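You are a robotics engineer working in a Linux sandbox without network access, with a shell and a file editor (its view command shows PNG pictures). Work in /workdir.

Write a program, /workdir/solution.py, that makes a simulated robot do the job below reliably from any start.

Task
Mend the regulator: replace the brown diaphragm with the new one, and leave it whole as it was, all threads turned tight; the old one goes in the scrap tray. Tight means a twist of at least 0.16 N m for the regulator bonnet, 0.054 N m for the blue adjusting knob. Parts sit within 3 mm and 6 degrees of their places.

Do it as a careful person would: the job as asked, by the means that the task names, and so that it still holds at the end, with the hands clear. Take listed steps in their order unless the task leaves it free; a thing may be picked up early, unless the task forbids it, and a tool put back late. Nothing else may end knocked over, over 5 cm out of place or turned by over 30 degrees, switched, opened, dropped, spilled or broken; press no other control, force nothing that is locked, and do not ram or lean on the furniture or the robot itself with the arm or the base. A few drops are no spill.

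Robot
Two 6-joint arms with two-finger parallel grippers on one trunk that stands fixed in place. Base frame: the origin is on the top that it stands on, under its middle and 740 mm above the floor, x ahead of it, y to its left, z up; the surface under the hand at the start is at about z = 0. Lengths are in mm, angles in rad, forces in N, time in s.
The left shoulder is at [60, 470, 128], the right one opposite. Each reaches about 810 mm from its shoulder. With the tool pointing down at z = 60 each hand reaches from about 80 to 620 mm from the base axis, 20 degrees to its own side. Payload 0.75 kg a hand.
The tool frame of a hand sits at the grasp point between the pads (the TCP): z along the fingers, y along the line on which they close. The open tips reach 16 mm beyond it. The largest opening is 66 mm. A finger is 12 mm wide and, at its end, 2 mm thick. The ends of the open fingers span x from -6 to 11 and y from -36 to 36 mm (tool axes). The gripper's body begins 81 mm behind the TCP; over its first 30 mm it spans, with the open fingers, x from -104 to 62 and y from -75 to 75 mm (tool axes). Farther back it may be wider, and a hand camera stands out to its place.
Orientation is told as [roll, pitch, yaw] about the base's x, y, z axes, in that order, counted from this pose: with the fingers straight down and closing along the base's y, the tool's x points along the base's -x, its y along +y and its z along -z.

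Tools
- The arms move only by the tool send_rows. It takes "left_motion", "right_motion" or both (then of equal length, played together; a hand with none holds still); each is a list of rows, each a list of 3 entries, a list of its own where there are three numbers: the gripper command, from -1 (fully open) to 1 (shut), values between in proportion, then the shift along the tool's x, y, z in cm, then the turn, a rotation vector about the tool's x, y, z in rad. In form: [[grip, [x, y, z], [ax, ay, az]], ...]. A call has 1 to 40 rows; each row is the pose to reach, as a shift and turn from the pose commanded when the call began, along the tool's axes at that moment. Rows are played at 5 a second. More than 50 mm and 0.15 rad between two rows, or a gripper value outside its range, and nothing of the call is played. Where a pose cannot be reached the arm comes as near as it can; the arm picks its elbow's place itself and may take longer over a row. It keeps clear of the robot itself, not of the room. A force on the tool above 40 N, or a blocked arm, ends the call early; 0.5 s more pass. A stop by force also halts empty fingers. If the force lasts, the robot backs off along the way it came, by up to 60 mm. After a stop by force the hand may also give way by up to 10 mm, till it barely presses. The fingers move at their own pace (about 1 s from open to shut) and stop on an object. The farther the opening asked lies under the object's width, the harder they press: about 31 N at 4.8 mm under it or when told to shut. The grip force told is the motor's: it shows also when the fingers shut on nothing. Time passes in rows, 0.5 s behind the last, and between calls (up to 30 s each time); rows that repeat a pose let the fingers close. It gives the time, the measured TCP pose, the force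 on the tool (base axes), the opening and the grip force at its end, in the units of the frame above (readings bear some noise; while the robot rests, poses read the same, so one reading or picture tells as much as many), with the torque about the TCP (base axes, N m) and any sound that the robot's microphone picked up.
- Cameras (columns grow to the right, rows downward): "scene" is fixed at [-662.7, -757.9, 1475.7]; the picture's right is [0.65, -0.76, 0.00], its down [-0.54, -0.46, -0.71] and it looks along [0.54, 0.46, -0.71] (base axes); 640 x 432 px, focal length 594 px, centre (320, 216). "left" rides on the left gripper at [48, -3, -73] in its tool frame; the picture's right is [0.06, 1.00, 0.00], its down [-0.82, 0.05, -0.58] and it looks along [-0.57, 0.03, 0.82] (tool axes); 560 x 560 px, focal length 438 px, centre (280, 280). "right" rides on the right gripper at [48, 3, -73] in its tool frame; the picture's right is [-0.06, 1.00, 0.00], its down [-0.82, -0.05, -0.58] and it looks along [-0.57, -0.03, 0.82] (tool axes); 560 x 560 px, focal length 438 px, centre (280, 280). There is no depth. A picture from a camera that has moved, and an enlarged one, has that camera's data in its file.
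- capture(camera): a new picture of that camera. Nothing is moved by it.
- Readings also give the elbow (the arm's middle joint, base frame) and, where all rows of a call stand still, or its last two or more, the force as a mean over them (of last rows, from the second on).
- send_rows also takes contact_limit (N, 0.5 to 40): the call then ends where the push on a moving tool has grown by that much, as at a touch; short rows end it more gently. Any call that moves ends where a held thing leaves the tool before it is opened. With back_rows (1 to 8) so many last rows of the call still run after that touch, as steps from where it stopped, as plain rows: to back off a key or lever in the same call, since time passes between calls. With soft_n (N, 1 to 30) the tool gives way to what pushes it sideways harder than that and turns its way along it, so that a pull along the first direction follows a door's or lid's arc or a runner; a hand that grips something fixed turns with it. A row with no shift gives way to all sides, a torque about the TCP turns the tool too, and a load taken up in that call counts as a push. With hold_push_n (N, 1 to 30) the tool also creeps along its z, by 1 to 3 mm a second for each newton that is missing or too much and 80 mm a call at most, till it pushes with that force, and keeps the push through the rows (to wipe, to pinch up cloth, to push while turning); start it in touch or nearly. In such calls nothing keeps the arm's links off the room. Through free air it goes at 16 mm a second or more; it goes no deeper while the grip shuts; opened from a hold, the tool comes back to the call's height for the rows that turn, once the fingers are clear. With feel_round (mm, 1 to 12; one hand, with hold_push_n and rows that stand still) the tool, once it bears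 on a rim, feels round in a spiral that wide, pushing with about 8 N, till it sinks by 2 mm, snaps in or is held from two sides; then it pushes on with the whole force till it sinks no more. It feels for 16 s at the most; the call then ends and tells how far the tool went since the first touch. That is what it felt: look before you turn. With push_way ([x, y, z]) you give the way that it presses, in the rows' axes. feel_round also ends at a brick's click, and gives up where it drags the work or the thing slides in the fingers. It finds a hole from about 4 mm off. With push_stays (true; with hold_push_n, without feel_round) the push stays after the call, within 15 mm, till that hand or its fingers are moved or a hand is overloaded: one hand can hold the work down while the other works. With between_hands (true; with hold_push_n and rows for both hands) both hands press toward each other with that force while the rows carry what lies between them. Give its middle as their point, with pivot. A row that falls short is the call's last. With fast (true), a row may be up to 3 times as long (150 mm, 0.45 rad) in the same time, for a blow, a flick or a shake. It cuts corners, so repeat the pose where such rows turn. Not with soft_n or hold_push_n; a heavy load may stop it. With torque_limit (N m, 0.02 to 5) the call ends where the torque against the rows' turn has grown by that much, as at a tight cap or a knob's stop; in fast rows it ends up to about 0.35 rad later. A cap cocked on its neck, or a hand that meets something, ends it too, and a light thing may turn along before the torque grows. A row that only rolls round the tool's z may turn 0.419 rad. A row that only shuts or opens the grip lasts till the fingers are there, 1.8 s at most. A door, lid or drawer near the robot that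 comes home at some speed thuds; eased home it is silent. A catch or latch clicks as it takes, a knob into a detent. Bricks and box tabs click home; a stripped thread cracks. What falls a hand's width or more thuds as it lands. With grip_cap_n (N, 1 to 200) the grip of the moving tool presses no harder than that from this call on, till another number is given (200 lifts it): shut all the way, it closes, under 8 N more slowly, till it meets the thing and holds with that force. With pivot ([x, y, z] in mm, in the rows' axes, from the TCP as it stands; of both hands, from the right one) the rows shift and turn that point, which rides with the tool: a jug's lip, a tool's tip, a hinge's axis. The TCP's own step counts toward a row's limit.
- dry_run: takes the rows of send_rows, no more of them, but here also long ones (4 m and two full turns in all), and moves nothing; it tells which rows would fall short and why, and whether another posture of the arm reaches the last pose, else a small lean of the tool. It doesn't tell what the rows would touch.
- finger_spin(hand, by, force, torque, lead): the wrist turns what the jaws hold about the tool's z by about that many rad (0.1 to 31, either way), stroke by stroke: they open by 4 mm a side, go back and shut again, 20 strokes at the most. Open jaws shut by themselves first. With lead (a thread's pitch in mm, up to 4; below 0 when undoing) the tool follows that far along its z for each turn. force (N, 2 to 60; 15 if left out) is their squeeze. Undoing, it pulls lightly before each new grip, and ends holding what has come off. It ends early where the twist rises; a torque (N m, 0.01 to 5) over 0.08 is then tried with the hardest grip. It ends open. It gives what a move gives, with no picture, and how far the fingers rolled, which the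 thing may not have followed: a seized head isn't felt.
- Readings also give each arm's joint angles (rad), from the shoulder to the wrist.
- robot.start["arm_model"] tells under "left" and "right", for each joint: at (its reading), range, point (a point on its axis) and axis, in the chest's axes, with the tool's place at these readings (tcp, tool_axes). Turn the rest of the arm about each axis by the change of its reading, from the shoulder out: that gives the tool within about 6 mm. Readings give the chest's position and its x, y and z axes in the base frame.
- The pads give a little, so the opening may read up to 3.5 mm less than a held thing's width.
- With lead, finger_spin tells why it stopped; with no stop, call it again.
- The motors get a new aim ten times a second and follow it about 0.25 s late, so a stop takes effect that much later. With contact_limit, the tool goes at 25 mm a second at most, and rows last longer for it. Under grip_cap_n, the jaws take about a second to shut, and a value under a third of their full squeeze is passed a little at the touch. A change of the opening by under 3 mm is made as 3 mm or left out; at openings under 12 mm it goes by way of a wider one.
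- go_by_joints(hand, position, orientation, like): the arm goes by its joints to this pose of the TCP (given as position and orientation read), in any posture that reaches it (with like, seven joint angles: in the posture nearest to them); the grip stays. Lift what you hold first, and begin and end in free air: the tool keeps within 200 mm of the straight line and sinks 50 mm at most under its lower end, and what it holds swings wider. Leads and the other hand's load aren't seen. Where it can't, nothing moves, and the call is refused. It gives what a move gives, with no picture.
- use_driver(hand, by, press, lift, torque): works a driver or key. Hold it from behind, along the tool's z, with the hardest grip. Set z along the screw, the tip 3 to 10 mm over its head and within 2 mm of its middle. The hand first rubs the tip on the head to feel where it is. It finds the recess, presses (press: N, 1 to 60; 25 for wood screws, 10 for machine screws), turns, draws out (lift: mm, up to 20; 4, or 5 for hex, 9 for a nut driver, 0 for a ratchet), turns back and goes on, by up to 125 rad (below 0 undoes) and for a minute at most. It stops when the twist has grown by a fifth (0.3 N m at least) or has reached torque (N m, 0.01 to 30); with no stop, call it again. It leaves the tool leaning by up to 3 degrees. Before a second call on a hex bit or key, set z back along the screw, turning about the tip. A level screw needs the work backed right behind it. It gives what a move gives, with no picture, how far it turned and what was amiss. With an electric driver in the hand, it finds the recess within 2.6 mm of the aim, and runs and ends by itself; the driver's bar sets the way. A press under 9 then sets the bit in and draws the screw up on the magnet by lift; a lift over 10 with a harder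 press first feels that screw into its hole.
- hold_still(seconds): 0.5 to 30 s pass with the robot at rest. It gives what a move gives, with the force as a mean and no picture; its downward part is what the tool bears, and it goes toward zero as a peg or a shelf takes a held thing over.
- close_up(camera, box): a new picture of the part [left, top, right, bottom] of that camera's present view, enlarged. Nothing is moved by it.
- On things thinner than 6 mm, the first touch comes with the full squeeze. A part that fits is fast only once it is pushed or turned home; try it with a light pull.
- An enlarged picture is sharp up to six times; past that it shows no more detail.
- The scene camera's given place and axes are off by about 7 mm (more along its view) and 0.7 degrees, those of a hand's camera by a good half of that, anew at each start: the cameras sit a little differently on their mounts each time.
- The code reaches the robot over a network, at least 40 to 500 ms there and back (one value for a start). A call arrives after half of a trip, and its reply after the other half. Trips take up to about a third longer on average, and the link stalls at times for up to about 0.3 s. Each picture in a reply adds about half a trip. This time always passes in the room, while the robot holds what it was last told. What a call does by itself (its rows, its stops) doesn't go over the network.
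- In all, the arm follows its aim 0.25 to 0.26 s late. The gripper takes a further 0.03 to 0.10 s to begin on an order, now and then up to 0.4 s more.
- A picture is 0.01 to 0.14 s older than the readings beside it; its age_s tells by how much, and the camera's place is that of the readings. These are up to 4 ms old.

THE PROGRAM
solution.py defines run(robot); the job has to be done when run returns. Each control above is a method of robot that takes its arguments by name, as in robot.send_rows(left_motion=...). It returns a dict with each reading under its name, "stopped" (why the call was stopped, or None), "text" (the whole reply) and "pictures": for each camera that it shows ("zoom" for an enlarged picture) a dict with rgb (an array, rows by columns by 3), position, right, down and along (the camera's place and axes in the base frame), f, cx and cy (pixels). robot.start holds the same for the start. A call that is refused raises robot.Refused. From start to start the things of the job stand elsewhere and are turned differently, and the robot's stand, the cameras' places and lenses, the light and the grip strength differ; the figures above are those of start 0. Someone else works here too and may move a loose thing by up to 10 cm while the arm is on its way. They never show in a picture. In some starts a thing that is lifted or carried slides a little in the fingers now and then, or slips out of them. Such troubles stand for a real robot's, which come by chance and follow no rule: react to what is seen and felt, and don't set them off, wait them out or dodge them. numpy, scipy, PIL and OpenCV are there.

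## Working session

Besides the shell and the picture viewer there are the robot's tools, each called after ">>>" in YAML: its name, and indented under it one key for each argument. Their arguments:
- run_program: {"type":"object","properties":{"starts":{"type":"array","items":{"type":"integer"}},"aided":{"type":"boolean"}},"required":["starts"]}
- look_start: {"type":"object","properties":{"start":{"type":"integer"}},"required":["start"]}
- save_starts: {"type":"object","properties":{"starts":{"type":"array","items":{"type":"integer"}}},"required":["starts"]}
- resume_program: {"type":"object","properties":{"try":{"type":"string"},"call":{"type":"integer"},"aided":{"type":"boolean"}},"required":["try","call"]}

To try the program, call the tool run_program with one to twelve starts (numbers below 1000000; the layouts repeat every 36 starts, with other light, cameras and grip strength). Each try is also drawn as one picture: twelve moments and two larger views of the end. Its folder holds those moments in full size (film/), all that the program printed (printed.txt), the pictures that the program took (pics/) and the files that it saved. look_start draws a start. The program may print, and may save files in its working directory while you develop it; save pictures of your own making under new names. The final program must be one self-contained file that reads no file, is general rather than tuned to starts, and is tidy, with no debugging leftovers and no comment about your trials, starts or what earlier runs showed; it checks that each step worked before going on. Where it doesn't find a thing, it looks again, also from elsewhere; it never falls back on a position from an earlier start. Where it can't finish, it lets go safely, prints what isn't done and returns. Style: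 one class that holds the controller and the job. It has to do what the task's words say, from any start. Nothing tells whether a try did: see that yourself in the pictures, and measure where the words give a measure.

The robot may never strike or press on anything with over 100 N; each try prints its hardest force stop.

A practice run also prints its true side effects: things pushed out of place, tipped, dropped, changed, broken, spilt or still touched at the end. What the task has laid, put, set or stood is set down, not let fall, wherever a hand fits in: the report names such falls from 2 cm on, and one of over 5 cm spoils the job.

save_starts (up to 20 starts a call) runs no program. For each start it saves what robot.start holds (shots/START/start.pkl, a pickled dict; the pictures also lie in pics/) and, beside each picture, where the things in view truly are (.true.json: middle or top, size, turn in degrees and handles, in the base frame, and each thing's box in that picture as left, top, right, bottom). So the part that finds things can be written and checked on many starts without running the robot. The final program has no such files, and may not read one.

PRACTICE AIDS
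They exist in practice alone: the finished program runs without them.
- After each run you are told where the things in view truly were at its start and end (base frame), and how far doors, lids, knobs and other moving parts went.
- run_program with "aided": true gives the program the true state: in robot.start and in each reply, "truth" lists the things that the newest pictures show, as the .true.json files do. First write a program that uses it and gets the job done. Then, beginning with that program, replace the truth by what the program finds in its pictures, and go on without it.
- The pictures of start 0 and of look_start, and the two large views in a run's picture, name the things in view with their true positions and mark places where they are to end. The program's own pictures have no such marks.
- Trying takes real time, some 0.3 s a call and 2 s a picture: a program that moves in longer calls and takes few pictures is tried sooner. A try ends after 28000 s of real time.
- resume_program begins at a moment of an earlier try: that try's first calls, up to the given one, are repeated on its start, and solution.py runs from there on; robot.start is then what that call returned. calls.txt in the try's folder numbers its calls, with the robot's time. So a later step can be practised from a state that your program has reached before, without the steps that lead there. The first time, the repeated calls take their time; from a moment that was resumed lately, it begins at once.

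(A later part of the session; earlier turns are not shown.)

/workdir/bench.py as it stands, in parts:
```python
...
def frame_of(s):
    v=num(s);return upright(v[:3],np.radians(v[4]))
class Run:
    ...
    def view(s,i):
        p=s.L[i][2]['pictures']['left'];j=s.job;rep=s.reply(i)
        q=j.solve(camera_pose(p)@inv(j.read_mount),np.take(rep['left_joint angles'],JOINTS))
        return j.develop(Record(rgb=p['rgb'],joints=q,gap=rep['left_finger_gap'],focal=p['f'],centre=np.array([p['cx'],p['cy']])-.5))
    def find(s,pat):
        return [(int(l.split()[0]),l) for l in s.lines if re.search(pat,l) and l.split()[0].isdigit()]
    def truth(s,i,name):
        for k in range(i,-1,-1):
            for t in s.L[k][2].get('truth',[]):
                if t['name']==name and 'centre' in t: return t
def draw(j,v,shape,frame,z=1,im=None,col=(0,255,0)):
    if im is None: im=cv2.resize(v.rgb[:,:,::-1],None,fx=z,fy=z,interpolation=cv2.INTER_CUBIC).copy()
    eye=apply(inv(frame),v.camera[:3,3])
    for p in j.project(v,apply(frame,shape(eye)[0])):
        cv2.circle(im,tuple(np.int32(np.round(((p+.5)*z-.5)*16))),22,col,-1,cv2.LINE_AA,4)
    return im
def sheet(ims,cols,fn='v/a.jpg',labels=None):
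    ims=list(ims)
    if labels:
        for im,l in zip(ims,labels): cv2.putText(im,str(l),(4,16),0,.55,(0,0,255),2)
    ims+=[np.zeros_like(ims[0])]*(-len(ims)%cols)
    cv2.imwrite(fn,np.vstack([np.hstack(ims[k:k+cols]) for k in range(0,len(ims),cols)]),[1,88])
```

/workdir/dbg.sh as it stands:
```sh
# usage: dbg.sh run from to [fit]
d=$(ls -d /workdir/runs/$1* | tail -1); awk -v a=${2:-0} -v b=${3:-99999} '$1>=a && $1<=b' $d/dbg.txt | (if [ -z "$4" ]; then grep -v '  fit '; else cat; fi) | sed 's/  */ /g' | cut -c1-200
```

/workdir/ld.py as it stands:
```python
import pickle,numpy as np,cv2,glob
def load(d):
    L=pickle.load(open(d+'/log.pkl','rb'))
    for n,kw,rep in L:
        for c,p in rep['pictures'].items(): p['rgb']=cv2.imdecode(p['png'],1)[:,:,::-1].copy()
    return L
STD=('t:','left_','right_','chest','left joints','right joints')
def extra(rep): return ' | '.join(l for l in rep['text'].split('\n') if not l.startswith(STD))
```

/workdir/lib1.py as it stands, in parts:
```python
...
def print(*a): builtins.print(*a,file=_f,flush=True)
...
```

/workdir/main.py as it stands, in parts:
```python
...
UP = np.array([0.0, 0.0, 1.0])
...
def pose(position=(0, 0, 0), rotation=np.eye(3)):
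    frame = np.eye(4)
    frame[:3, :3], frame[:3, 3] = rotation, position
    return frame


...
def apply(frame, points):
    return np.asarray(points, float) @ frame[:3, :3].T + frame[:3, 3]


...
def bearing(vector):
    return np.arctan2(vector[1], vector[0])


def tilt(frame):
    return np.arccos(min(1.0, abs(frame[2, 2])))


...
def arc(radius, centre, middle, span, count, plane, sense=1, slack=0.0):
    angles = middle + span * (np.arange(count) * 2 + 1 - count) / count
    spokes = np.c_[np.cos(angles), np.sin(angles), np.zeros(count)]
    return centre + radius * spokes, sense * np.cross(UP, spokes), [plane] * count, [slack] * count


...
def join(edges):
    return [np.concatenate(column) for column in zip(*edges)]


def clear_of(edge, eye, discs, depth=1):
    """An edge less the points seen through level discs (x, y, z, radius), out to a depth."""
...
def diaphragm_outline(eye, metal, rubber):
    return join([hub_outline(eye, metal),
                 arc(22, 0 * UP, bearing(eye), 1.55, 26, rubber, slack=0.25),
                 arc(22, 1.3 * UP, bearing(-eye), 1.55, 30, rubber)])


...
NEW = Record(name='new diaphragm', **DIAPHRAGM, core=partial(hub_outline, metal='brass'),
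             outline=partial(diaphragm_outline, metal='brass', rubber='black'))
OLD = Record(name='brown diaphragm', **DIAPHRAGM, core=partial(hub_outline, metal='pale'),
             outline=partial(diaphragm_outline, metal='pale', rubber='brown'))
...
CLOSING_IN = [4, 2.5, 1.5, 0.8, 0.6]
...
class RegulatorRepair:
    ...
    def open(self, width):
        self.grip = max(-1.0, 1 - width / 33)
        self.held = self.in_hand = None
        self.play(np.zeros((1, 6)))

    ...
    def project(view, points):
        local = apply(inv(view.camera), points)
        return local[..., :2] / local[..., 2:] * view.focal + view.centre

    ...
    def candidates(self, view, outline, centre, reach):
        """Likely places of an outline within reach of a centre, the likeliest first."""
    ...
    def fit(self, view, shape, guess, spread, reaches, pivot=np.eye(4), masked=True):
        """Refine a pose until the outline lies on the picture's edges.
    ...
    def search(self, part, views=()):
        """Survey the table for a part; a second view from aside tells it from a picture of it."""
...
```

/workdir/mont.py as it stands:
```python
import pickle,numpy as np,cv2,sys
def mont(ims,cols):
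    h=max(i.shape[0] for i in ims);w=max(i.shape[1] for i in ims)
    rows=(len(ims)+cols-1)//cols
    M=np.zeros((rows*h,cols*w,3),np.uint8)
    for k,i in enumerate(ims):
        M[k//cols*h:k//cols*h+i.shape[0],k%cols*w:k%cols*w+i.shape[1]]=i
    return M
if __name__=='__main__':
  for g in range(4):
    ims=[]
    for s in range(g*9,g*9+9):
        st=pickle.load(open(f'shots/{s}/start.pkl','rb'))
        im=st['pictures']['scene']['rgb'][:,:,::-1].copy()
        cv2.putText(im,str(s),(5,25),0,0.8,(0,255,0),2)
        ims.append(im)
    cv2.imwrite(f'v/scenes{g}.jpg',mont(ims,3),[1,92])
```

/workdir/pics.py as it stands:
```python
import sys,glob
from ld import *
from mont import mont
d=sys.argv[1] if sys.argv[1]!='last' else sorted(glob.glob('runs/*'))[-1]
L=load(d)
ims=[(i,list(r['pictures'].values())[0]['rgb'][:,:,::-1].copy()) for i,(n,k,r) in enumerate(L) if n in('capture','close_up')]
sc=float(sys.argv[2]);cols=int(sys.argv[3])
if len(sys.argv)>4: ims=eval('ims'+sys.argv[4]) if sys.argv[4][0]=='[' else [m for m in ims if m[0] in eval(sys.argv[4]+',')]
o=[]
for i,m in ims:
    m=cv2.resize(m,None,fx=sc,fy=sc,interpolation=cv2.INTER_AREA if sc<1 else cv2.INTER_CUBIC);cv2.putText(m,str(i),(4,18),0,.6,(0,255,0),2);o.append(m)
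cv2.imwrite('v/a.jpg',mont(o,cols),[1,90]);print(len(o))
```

View /workdir/v/a.jpg

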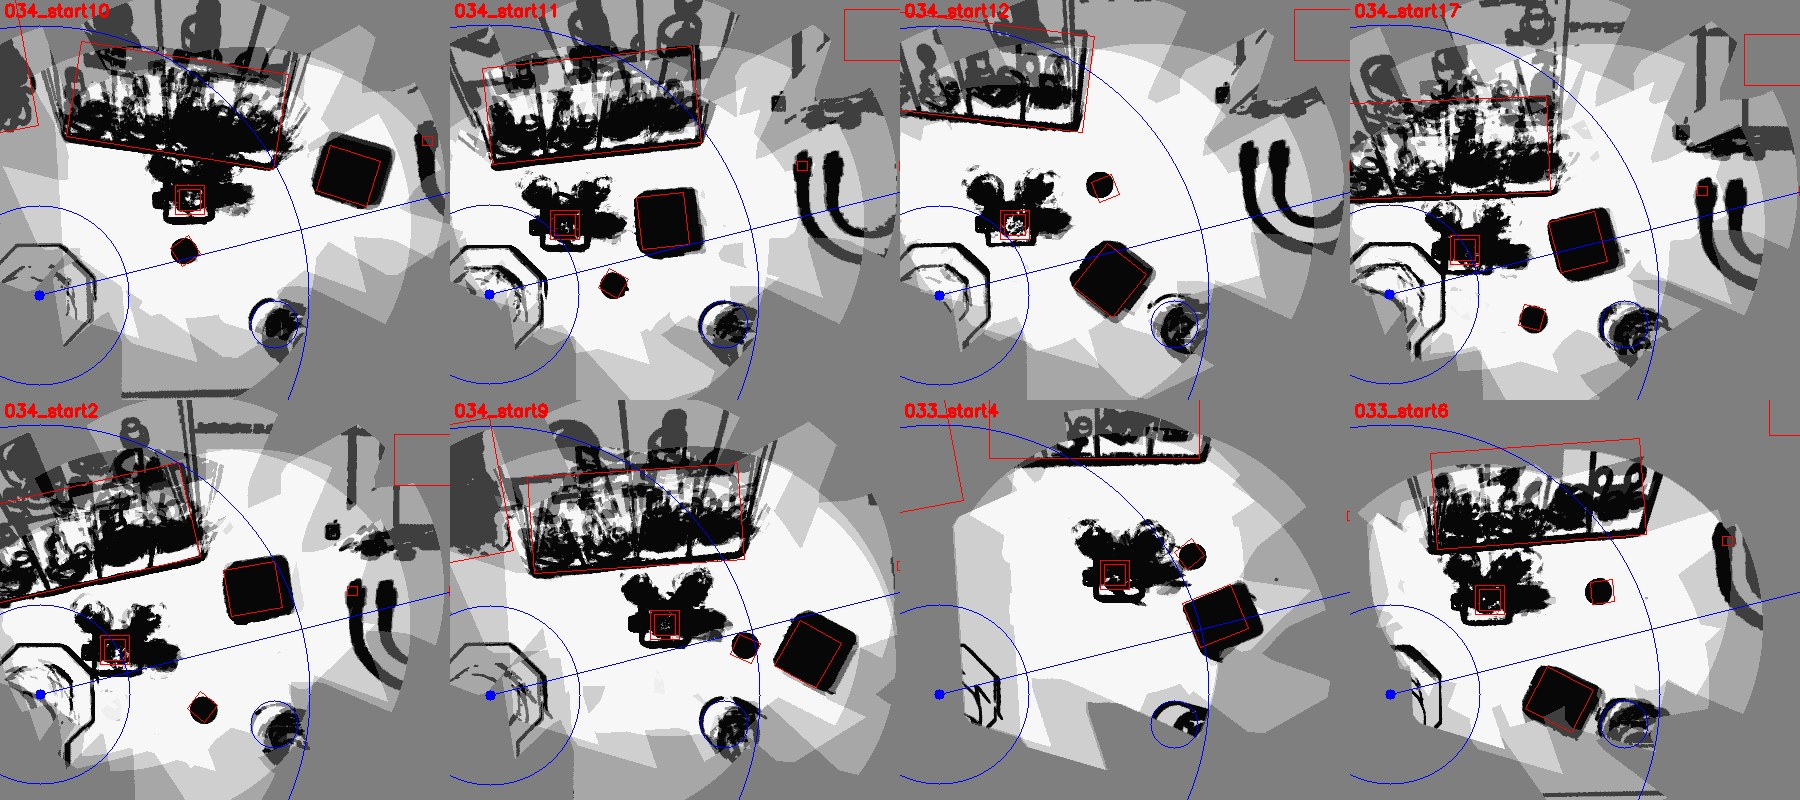

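```bash
cd /workdir && grep -n "bring bonnet\|inspect\|!!" runs/034_start12/dbg.txt | head -20 | cut -c1-220; python3 - <<'E'
import re,glob
for d in sorted(glob.glob('runs/03[34]*')):
    L=open(d+'/dbg.txt').read().split('\n');o=[]
    for i,l in enumerate(L):
        if ' inspect ' in l:
            n=l.split()[0];k=i-1;f=[]
            while ' fit ' in L[k] and L[k].split()[0]==n: f.append(float(L[k].split()[-1][:-1]));k-=1
            m=re.search(r'in_hand \[(.*?)\]',l)
            if f and m: o.append('%s:%.2f/%d/z%.0f'%(n,max(f),len(f),float(m[1].split()[2])))
    print(d[5:],' '.join(o))
E
```

```text
274:  61    !! None every row is in reach
309:  85  > bring bonnet g t=213.1
388: 114     inspect -> True in_hand [ 0.52  0.63 50.64] axis [ 0.  -0.7] place <[201.1 329.2 113.5] t1.7 y62>
390: 115      !! None every row is in reach
398: 117     !! None heard: thud
443: 120      inspect -> True in_hand [ 0.52  0.63 50.64] axis [ 0.  -0.7] place <[277.3 510.4  36.1] t3.5 y11>
445: 121      !! stopped in row 9 (left hand): the force on the tool passed its limit at 40 N (the readings are from after the stop); the commanded pose is now the measured one stops so far: 1, the hardest at 40 N | stop
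486: 122     inspect -> True in_hand [ 0.52  0.63 50.64] axis [ 0.  -0.7] place <[289.3 509.8  25.8] t6.0 y11>
488: 123      !! None every row is in reach
492: 124     !! None stops so far: 1, the hardest at 40 N
496: 125     !! None stops so far: 1, the hardest at 40 N
499: 126     !! None stops so far: 1, the hardest at 40 N
503: 127     !! None stops so far: 1, the hardest at 40 N
542: 128      inspect -> True in_hand [ 0.52  0.63 50.64] axis [ 0.  -0.7] place <[399.2 101.8  22.1] t0.3 y-48>
544: 129      !! None stops so far: 1, the hardest at 40 N
585: 130       inspect -> True in_hand [ 0.52  0.63 50.64] axis [ 0.  -0.7] place <[400.4 101.6  -0.3] t0.3 y-47>
586: 131      !! None stops so far: 1, the hardest at 40 N
591: 132      !! None stops so far: 1, the hardest at 40 N
593: 133      !! None stops so far: 1, the hardest at 40 N
596: 134       !! None stops so far: 1, the hardest at 40 N
033_start17 110:0.74/35/z51 116:0.81/35/z52 118:0.87/1/z52 134:1.00/1/z24 139:1.00/1/z23 141:1.00/1/z23 160:0.77/35/z22 168:0.77/35/z23 170:0.77/35/z23 198:0.74/35/z25 199:0.72/35/z25 205:0.71/35/z25 207:0.76/35/z24 233:0.97/1/z24 238:0.92/1/z24 240:0.94/1/z24 245:0.91/1/z24 249:0.87/1/z24
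033_start4 118:0.87/1/z52 124:0.74/35/z52 126:0.72/35/z52 147:1.00/1/z23 153:1.00/1/z22 155:1.00/1/z22 179:0.77/35/z23 184:0.80/35/z23 186:0.81/35/z23 204:0.92/1/z22 207:0.92/1/z22 211:0.89/1/z22 213:0.86/35/z22 224:0.89/1/z21 244:1.00/1/z24 248:0.93/1/z25 255:0.96/1/z25 259:1.00/1/z24 265:0.96/1/z24 283:0.69/35/z53 286:0.77/35/z53 289:0.79/35/z53 292:0.82/35/z53 296:0.76/35/z52 303:0.82/35/z53
033_start6 114:0.72/35/z51 120:0.76/35/z51 122:0.75/35/z51 144:1.00/1/z24 149:1.00/1/z23 151:1.00/1/z23 173:0.81/35/z21 180:0.82/35/z22 182:0.71/35/z22 203:0.91/1/z22 206:0.89/1/z22 211:0.90/1/z22 213:0.86/35/z22 216:0.87/1/z21 232:0.98/1/z24 235:0.98/1/z24 237:0.93/1/z24 241:1.00/1/z24 245:0.93/4/z22 266:0.78/35/z53 270:0.83/35/z53 272:0.84/35/z53 274:0.78/35/z53 278:0.78/35/z53 286:0.87/1/z53
033_start9 105:0.72/35/z52 111:0.73/35/z51 113:0.70/35/z51 135:1.00/1/z24 141:1.00/1/z24 143:1.00/1/z24 164:0.74/35/z23 171:0.83/35/z23 173:0.79/35/z23 206:0.97/1/z23 209:0.91/1/z23 212:0.93/1/z23 218:0.83/35/z22 222:0.86/35/z21 225:0.88/1/z23 228:0.88/35/z23 231:0.89/35/z20 250:1.00/1/z26 255:0.94/1/z26 257:0.98/1/z26 259:0.98/1/z26 265:1.00/1/z26 267:1.00/1/z26 284:1.00/1/z24 289:0.93/1/z24 291:0.96/1/z24 295:1.00/1/z24 297:0.96/1/z24 312:0.69/35/z53 315:0.81/35/z53 316:0.81/35/z53 319:0.78/35/z53 321:0.79/35/z53 329:0.72/35/z54 344:0.83/35/z54 347:0.80/35/z54 349:0.82/35/z54 352:0.76/35/z54 356:0.70/35/z54 362:0.80/35/z55 379:0.76/35/z52 382:0.78/35/z52 385:0.81/35/z52 389:0.79/35/z52 393:0.73/35/z52 399:0.75/35/z52 414:0.87/35/z59 416:0.46/35/z59 418:0.43/35/z59 420:0.38/35/z59 422:0.29/35/z59
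034_start10 120:0.66/35/z51 126:0.69/35/z51 128:0.66/35/z51 149:0.90/1/z23 156:0.90/1/z22 158:0.90/1/z22 181:0.79/35/z23 186:0.80/35/z23 188:0.76/35/z23 205:0.94/1/z22 209:0.91/1/z22 211:0.90/1/z22 213:0.85/35/z22 216:0.85/35/z20 219:0.84/35/z22 225:0.83/35/z22 228:0.85/1/z21 250:0.89/1/z24 254:0.95/1/z24 256:0.91/1/z24 259:0.86/1/z24 265:0.89/1/z24 281:0.89/1/z23 284:0.83/35/z23 286:0.86/1/z23 289:0.85/35/z23 292:0.89/1/z23 307:0.68/35/z54 310:0.71/35/z54 312:0.75/35/z54 318:0.73/35/z54 321:0.70/35/z54 329:0.81/35/z55
034_start11 79:0.87/1/z24 85:0.79/35/z24 87:0.82/35/z24 152:0.74/35/z51 158:0.68/35/z51 160:0.76/35/z51 180:0.90/1/z24 186:0.93/1/z26 188:0.90/1/z26 211:0.80/35/z23 216:0.83/35/z23 218:0.78/35/z23 246:0.94/1/z22 250:0.92/1/z22 255:0.92/1/z22 258:0.84/35/z22 261:0.86/35/z20 264:0.81/35/z22 267:0.85/35/z22 270:0.88/35/z21 287:0.93/1/z24 291:0.90/1/z24 294:0.90/1/z24 299:0.90/1/z24 305:0.95/1/z24 323:0.62/35/z53 327:0.82/35/z54 330:0.83/35/z54 333:0.78/35/z54 336:0.77/35/z54 340:0.77/35/z54
034_start12 114:0.20/35/z51 120:0.25/35/z51 122:0.16/35/z51 128:0.18/35/z51 130:0.27/35/z51
034_start17 78:0.74/35/z24 84:0.79/35/z24 86:0.79/35/z24 155:0.80/35/z52 161:0.83/35/z52 163:0.77/35/z52 180:0.90/1/z23 186:0.90/1/z24 188:0.90/1/z23 210:0.79/35/z23 219:0.79/35/z24 221:0.78/35/z24 253:0.89/1/z24 257:0.91/1/z24 261:0.91/1/z23 266:0.91/1/z24 269:0.90/1/z23 300:0.88/4/z23 304:0.98/2/z25 309:0.91/1/z24 312:0.89/35/z24 316:0.98/4/z22 332:0.82/35/z54 336:0.88/1/z54 339:0.87/1/z54 342:0.86/1/z54 345:0.82/35/z54 353:0.88/1/z54
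034_start2 76:0.70/35/z24 81:0.77/35/z24 83:0.77/35/z24 146:0.68/35/z52 152:0.65/35/z51 154:0.72/35/z51 174:0.93/1/z24 180:0.90/1/z24 182:0.90/1/z24 204:0.79/35/z23 210:0.79/35/z23 212:0.78/35/z23
034_start9 91:0.86/1/z24 98:0.72/35/z24 100:0.66/35/z24 168:0.73/35/z52 175:0.89/1/z52 177:0.84/35/z52 199:1.00/1/z23 206:0.93/1/z23 208:0.88/1/z23 228:0.74/35/z22 236:0.81/35/z22 238:0.72/35/z22 264:0.70/35/z27 268:0.70/35/z27 270:0.70/35/z27 291:0.94/1/z23 295:0.88/1/z23 298:0.85/1/z23 309:0.83/35/z23 315:0.83/35/z23 318:0.89/3/z23 336:0.91/1/z23 340:0.87/1/z23 342:0.86/1/z23 350:0.89/1/z23 352:0.91/4/z22 374:0.81/35/z54 378:0.80/35/z54 380:0.73/35/z54 384:0.73/35/z54 388:0.74/35/z54 398:0.79/35/z54
```

```bash
cd /workdir && sh dbg.sh 034_start12 100 118; python3 pics.py runs/034_start12 0.7 3 "[-20:]" >/dev/null; python3 - <<'E'
from ld import *
L=load('runs/034_start12')
for i in range(106,119):
    n,k,r=L[i];print(i,n,r.get('left_finger_gap'),r.get('left_gripper_force'),r.get('left_wrist_force'),r.get('left_position'),r.get('t'))
E
python3 pics.py runs/034_start12 0.8 3 112,114,120,
```

```text
 100 TRUE regulator bonnet [200.0, 320.0, 87.0] tilt 0 [55.0, 119.0]
 100 TRUE blue adjusting knob [200.0, 320.0, 135.0] tilt 0 [115.0, 155.0]
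 100 roll -4.40 0.25 -1.05 -> True q6 1.69 T[0.08, -0.06, -0.08] F[-4.1, 0.7, -3.5] <[200.6 327.3 107. ] t0.3 y53>
 102 roll 4.40 -> True q6 -2.69 T[-0.08, -0.1, -0.03] F[-0.1, -0.4, -0.3] <[202. 329.1 106.9] t0.4 y162>
 103 settle -> True n=1 at <[201.4 328.6 106.9] t0.4 y162> err [-0.6 -0.3 -0.1] F[-0.5, 2.0, -1.2]
 104 shut 200 -> None gap 38.3 force 33.0
 105 TRUE regulator bonnet [200.0, 320.0, 88.0] tilt 0 [56.0, 120.0]
 105 TRUE blue adjusting knob [200.0, 320.0, 136.0] tilt 0 [116.0, 156.0]
 105 roll -4.40 0.25 -1.05 -> True q6 1.70 T[-0.2, -0.08, -0.04] F[-2.7, 1.9, 0.3] <[200.7 327.4 107.5] t0.3 y53>
 107 roll 4.41 -> True q6 -2.68 T[-0.26, -0.22, 0.03] F[-0.7, 1.7, -4.2] <[200.4 327.1 107.6] t0.3 y162>
 108 settle -> True n=1 at <[200.5 327.8 107.3] t0.7 y162> err [ 0.3 0.6 -0.5] F[-3.4, 3.4, -1.2]
 109 shut 200 -> None gap 39.4 force 32.9
 110 TRUE regulator bonnet [200.0, 320.0, 89.0] tilt 1 [56.0, 121.0]
 110 TRUE blue adjusting knob [200.0, 319.0, 137.0] tilt 1 [116.0, 157.0]
 110 roll -4.40 0.25 -1.05 -> True q6 1.70 T[-0.25, -0.22, -0.06] F[1.3, -2.1, -0.6] <[201.6 327.7 107.4] t0.7 y53>
 110 < unscrew -> None 
 111 TRUE regulator bonnet [200.0, 321.0, 95.0] tilt 2 [62.0, 128.0]
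 111 TRUE blue adjusting knob [201.0, 320.0, 143.0] tilt 2 [122.0, 164.0]
 111 move -> True n=1 at <[202. 328.7 113.4] t1.1 y62> err [-0.4 -0.9 1. ] F[-0.2, -1.0, -9.5]
 113 TRUE regulator bonnet [200.0, 320.0, 110.0] tilt 0 [78.0, 142.0]
 113 TRUE blue adjusting knob [200.0, 320.0, 158.0] tilt 0 [138.0, 178.0]
 113 move -> True n=1 at <[201.6 329.2 163.8] t1.1 y62> err [ 0.3 -0.5 1.8] F[1.0, -1.1, -8.7]
 113 < unscrew_bonnet -> True 
 114 TRUE regulator bonnet [200.0, 319.0, 110.0] tilt 0 [78.0, 142.0]
 114 inspect -> True in_hand [ 0.52 0.63 50.64] axis [ 0. -0.7] place <[201.1 329.2 113.5] t1.7 y62>
 114 > park bonnet t=277.4
 115 !! None every row is in reach
 115 TRUE regulator bonnet [200.0, 319.0, 111.0] tilt 0 [78.0, 143.0]
 115 TRUE blue adjusting knob [200.0, 320.0, 159.0] tilt 0 [138.0, 179.0]
 115 admits <[260.5 510.1 50.6] t0.7 y11> -> True 
 115 choose -> <[260.5 510.1 50.6] t0.7 y11> 
 116 TRUE regulator bonnet [199.0, 320.0, 114.0] tilt 0 [82.0, 146.0]
 116 TRUE blue adjusting knob [199.0, 320.0, 162.0] tilt 0 [142.0, 182.0]
 116 move -> True n=1 at <[201.3 329.6 167.9] t0.9 y62> err [ 0.3 -0.4 0.4] F[1.8, -1.7, -8.2]
 117 !! None heard: thud
 117 TRUE regulator bonnet [220.0, 398.0, 119.0] tilt 18 [77.0, 162.0]
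 117 TRUE blue adjusting knob [230.0, 408.0, 165.0] tilt 18 [138.0, 192.0]
 118 TRUE regulator bonnet [250.0, 492.0, 118.0] tilt 18 [76.0, 161.0]
 118 TRUE blue adjusting knob [263.0, 498.0, 164.0] tilt 18 [137.0, 191.0]
 118 move -> True n=2 at <[262.2 508.3 168.4] t1.4 y11> err [-1.7 1.8 -0.2] F[-5.5, -1.6, -6.3]
106 send_rows 60.3 0.1 [0.0, 0.5, -0.1] [193.1, 315.5, 109.4] 261.3
107 send_rows 60.3 0.1 [-0.7, 1.7, -4.2] [192.4, 315.0, 109.4] 264.4
108 send_rows 60.3 0.0 [-3.4, 3.4, -1.2] [192.5, 315.6, 109.1] 265.4
109 send_rows 39.4 32.9 [1.4, -3.2, -0.1] [191.7, 315.4, 108.2] 267.4
110 send_rows 39.4 32.2 [1.3, -2.1, -0.6] [193.7, 315.5, 109.3] 271.7
111 send_rows 39.4 32.7 [-0.2, -1.0, -9.5] [194.0, 316.3, 115.3] 273.9
112 capture None None None None None
113 send_rows 38.3 33.0 [1.0, -1.1, -8.7] [192.8, 316.5, 165.8] 277.4
114 capture None None None None None
115 dry_run None None None None None
116 send_rows 38.3 33.3 [1.8, -1.7, -8.2] [192.4, 316.9, 169.9] 279.6
117 send_rows 38.3 33.2 [-0.3, 0.0, -7.7] [229.1, 403.2, 171.6] 285.1
118 send_rows 38.3 33.3 [-5.5, -1.6, -6.3] [268.0, 494.0, 170.8] 290.7Traceback (most recent call last):
  File "/workdir/pics.py", line 8, in <module>
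    if len(sys.argv)>4: ims=eval('ims'+sys.argv[4]) if sys.argv[4][0]=='[' else [m for m in ims if m[0] in eval(sys.argv[4]+',')]
                                                                                                           ~~~~^^^^^^^^^^^^^^^^^
  File "<string>", line 1
    112,114,120,,
                ^
SyntaxError: invalid syntax
```

View /workdir/v/a.jpg

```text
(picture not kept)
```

```bash
cd /workdir && sh dbg.sh 034_start2 228 262 fit | grep -v "TRUE [rbs]" | head -70 | cut -c1-150; cat > t16.py <<'E'
from bench import *
R=Run('034_start2');j=R.job;ims=[]
for i in (236,238,246):
    if R.L[i][0]!='capture': continue
    v=R.view(i);t=R.truth(i,'new diaphragm')
    p=pose(j.candidates(v,NEW.outline,np.array([*t['centre'][:2],0.]),40)[0])
    f=j.fit(v,NEW.outline,p,[4,4,2.5,.08,.08,.001],CLOSING_IN);print(i,t['centre'],f.pose[:3,3],f.share,f.hits,np.degrees(tilt(f.pose)))
    c=j.project(v,f.pose[:3,3]);d=norm(v.camera[:3,3]-f.pose[:3,3]);h=int(438*40/d);z=250/h
    im=draw(j,v,NEW.outline,f.pose,z);c=np.int32(c*z);ims.append(cv2.getRectSubPix(im,(500,500),tuple(map(float,c))))
sheet(ims,3)
E
python3 t16.py
```

```text
 228 move -> True n=1 at <[174.5 139.2 53.5] t4.2 y-2> err [-0.4 -0.2 0.5] F[0.1, 0.8, -2.6]
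 228 > relocate new diaphragm t=502.9
 229 move -> True n=1 at <[171.6 139.6 260.3] t0.2 y-2> err [ 2.9 -0.3 -0.3] F[-3.0, 8.0, -5.9]
 230 move -> True n=1 at <[145.5 232.9 304.8] t0.6 y-71> err [ 3. -0.4 -1.2] F[3.0, -8.6, 5.4]
 231 fit part fit(<[123.3 198.9 -1.2] t0.2 y0> 116 0.68)
 231 detect view new diaphragm <[176.5 138.5 -0.6] t0.8 y-173> 130 -> <[123.3 198.9 -1.2] t0.2 y0> 
 231 < relocate -> None 
 231 < pick -> False 
 231 > pick new diaphragm t=512.2
 233 !! None every row is in reach
 233 admits <[123.9 199.2 22.4] t4.0 y-146> -> True 
 233 choose -> <[123.9 199.2 22.4] t4.0 y-146> 
 234 move -> True n=1 at <[126.8 199.5 82.1] t4.1 y-145> err [-1.2 0.9 -0.2] F[1.2, 0.3, 5.2]
 235 move -> True n=1 at <[125.9 199.2 51.3] t4.0 y-146> err [-0.4 1.1 0.1] F[0.0, -0.5, 5.5]
 236 fit part fit(<[124.4 198.5 -0.8] t0.2 y-0> 106 0.65)
 236 detect view new diaphragm <[123.3 198.9 -1.2] t0.2 y0> 40 -> <[124.4 198.5 -0.8] t0.2 y-0> 
 236 settle -> True n=0 at <[125.9 199.2 51.3] t4.0 y-146> err [0.7 0.8 0.4] F[0.0, -0.5, 5.5]
 237 move -> True n=1 at <[126.5 199.4 25.1] t3.8 y-145> err [-1.6 -0.5 -0.4] F[1.0, -2.0, 5.0]
 241 settle -> True n=4 at <[125.4 198.8 23.5] t4.2 y-146> err [-0.5 0.1 -0.7] F[0.7, -4.6, -5.6]
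 242 fit part fit(<[124.3 198.2 -1.1] t0.6 y0> 72 0.50)
 242 fit part fit(<[124.3 198.2 -1.1] t0.6 y0> 72 0.50)
 242 fit part fit(<[124.3 198.2 -1.1] t0.6 y0> 71 0.50)
 242 detect view new diaphragm <[124.4 198.5 -0.8] t0.2 y-0> 40 -> None 
 243 move -> True n=1 at <[128.2 199.4 52.1] t4.2 y-146> err [-1. 0.4 0.3] F[0.8, -1.4, -7.1]
 243 > relocate new diaphragm t=530.8
 244 move -> True n=1 at <[124.7 199.4 259.5] t4.1 y-146> err [3.6 0. 0.5] F[-0.9, 7.6, -6.7]
 245 move -> True n=1 at <[103.3 295.8 305.4] t0.6 y-77> err [ 3.1 -0.8 -1.8] F[0.8, -2.2, -5.1]
 246 fit part fit(<[124.1 199.6 -0.5] t3.1 y0> 72 0.42)
 246 fit part fit(<[221.8 73.9 -0. ] t5.5 y0> 66 0.42)
 246 fit part fit(<[148.3 261.5 -0.9] t3.7 y0> 31 0.18)
 246 fit part fit(<[123.9 200.5 0.4] t0.8 y-0> 89 0.52)
 246 fit part fit(<[221.6 74.3 0.5] t5.6 y0> 66 0.42)
 246 fit part fit(<[144.9 263.2 0.8] t2.0 y0> 31 0.18)
 246 detect view new diaphragm <[124.4 198.5 -0.8] t0.2 y-0> 130 -> None 
 246 > search new diaphragm t=540.2
 247 move -> True n=1 at <[158. 279.8 300.2] t0.3 y-90> err [ 2. 0.2 -0.2] F[-2.9, 3.8, -5.5]
 248 fit part fit(<[124.2 199.4 0.8] t0.8 y-0> 107 0.63)
 248 detect view new diaphragm <[152. 179.8 0. ] t0.0 y0> 220 -> <[124.2 199.4 0.8] t0.8 y-0> 
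 249 move -> True n=1 at <[ 94.5 278.2 310.7] t8.1 y-43> err [ 2.3 -0.6 -1.7] F[1.7, -1.6, -1.9]
 250 fit part fit(<[124.3 199.4 0.7] t3.2 y0> 96 0.56)
 250 detect view new diaphragm <[124.2 199.4 0.8] t0.8 y-0> 40 -> <[124.3 199.4 0.7] t3.2 y0> 
 250 < search -> None 
 250 < relocate -> None 
 250 < pick -> False 
 250 > pick new diaphragm t=550.7
 252 !! None every row is in reach
 252 admits <[125.3 199.6 24.2] t4.0 y-128> -> True 
 252 choose -> <[125.3 199.6 24.2] t4.0 y-128> 
 254 move -> True n=2 at <[130.1 202.5 88.7] t3.6 y-128> err [-3.6 -1.2 1.8] F[0.8, -1.1, 5.2]
 255 move -> True n=1 at <[128.9 201.6 52.4] t3.6 y-128> err [-2.3 -0.4 0.7] F[1.2, -1.4, 4.6]
 256 fit part fit(<[124.4 198.3 -0.8] t0.4 y0> 106 0.66)
 256 detect view new diaphragm <[124.3 199.4 0.7] t3.2 y0> 40 -> <[124.4 198.3 -0.8] t0.4 y0> 
 257 settle -> True n=1 at <[127.2 201.7 51.1] t3.6 y-128> err [-1.1 -1.3 0.6] F[-1.2, 6.2, 0.9]
 258 move -> True n=1 at <[125.1 198.1 24.4] t4.0 y-128> err [-0.3 0.7 0.3] F[-0.9, -0.5, 4.9]
 260 settle -> True n=2 at <[125.5 199.1 23. ] t4.0 y-128> err [-0.7 -0.3 -0.2] F[-1.3, 3.8, -0.1]
 261 fit part fit(<[124.1 197.9 -1.1] t0.6 y0> 47 0.33)
 261 detect view new diaphragm <[124.4 198.3 -0.8] t0.4 y0> 40 -> None 
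 262 move -> True n=1 at <[128.4 200.6 50.4] t3.7 y-127> err [-1.4 -0.1 1.5] F[-0.2, -1.1, -7.3]
 262 > relocate new diaphragm t=570.2
236 [131.0, 203.0, 9.0] [124.4  198.6   -0.74] 0.6524390243902439 107 0.3124387429494154
246 [131.0, 203.0, 9.0] [123.85 200.52   0.36] 0.5294117647058824 90 1.0523363078822485
```

View /workdir/v/a.jpg

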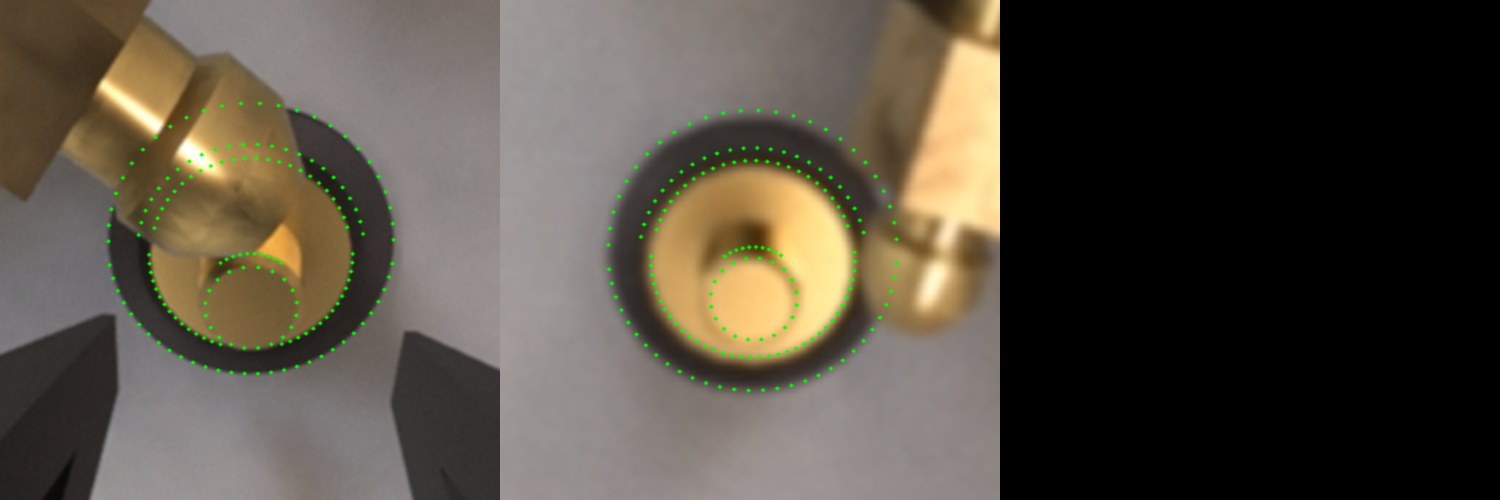

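```bash
cd /workdir && cat > t17.py <<'E'
from bench import *
import sys,collections
def far(eye,metal,rubber):
    near=bearing(eye)
    if norm(eye)<200: return diaphragm_outline(eye,metal,rubber)
    return join([arc(15.2, 2.2 * UP, near, 1.4, 24, metal),
                 clear_of(arc(15.4, 3.7 * UP, bearing(-eye), 1.7, 36, metal), eye, [(0, 0, 17, 7.4)]),
                 arc(22, 0 * UP, near, 1.55, 26, rubber, slack=0.25),
                 arc(22, 1.3 * UP, bearing(-eye), 1.55, 30, rubber)])
S={'new diaphragm':partial(far,metal='brass',rubber='black'),'brown diaphragm':partial(far,metal='pale',rubber='brown')}
res=collections.defaultdict(list)
for p in sorted(glob.glob('runs/03[34]*')):
    R=Run(p[5:]);j=R.job;known={}
    det=R.find(r'detect view (new|brown) diaphragm.*-> <')
    for i in [i for i in range(len(R.L)) if R.L[i][0]=='capture']:
        for n in S:
            d=[(abs(k-i),l) for k,l in det if n in l and abs(k-i)<=14]
            if not d: continue
            P=frame_of(min(d)[1].split('->')[1]);t=R.truth(i,n)
            if t is None or norm(P[:2,3]-t['centre'][:2])>14 or t['centre'][2]>16 or abs(P[2,3])>8: continue
            v=R.view(i);c=j.project(v,P[:3,3]);loc=apply(inv(v.camera),P[:3,3])
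            if loc[2]<30 or c.min()<25 or c.max()>535 or not v.free[int(c[1]),int(c[0])]: continue
            f={m:j.fit(v,S[m],P,[4,4,2.5,.08,.08,.001],CLOSING_IN) for m in S}
            o=j.fit(v,(NEW if n[0]=='n' else OLD).outline,P,[4,4,2.5,.08,.08,.001],CLOSING_IN)
            q=j.project(v,apply(P,arc(11,3*UP,0,np.pi,24,None)[0]));r=j.project(v,apply(P,arc(19,1*UP,0,np.pi,24,None)[0]))
            med=lambda pl,q:np.median(map_coordinates(v.planes[pl],q.T[::-1],order=1))
            res[n,norm(loc)>200].append((norm(loc),o.share,f[n].share,[f[m].share for m in S if m!=n][0],med('yellow',q),med('brown',r),med('yellow',r)))
for k,a in res.items():
    a=np.array(a);print(k,len(a));print(np.percentile(a,[0,10,50,90,100],axis=0).T)
E
python3 t17.py
```

```text
('new diaphragm', np.True_) 65
[[354.21 390.44 400.47 550.98 626.76]
 [  0.18   0.51   0.68   0.88   0.94]
 [  0.16   0.56   0.78   1.     1.  ]
 [  0.11   0.23   0.48   0.61   0.77]
 [  0.01   0.08   0.13   0.14   0.15]
 [ -0.     0.02   0.04   0.07   0.09]
 [ -0.01   0.     0.01   0.02   0.05]]
('brown diaphragm', np.False_) 14
[[106.02 106.8  133.38 144.48 148.52]
 [  0.51   0.65   0.73   0.8    0.85]
 [  0.51   0.65   0.73   0.8    0.85]
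 [  0.45   0.51   0.63   0.75   0.79]
 [  0.11   0.11   0.12   0.15   0.16]
 [  0.22   0.23   0.3    0.39   0.41]
 [  0.08   0.08   0.09   0.1    0.11]]
('new diaphragm', np.False_) 71
[[ 99.01 103.17 112.94 137.76 142.46]
 [  0.18   0.36   0.82   0.95   0.97]
 [  0.18   0.36   0.82   0.95   0.97]
 [  0.12   0.29   0.5    0.75   0.82]
 [  0.07   0.11   0.13   0.13   0.15]
 [ -0.02   0.01   0.04   0.07   0.08]
 [ -0.01  -0.01   0.01   0.03   0.12]]
('brown diaphragm', np.True_) 2
[[461.4  461.7  462.89 464.09 464.38]
 [  0.81   0.81   0.83   0.86   0.86]
 [  0.92   0.92   0.96   0.99   1.  ]
 [  0.54   0.57   0.72   0.86   0.9 ]
 [  0.11   0.11   0.12   0.13   0.14]
 [  0.17   0.19   0.24   0.29   0.3 ]
 [  0.12   0.12   0.13   0.13   0.13]]
```

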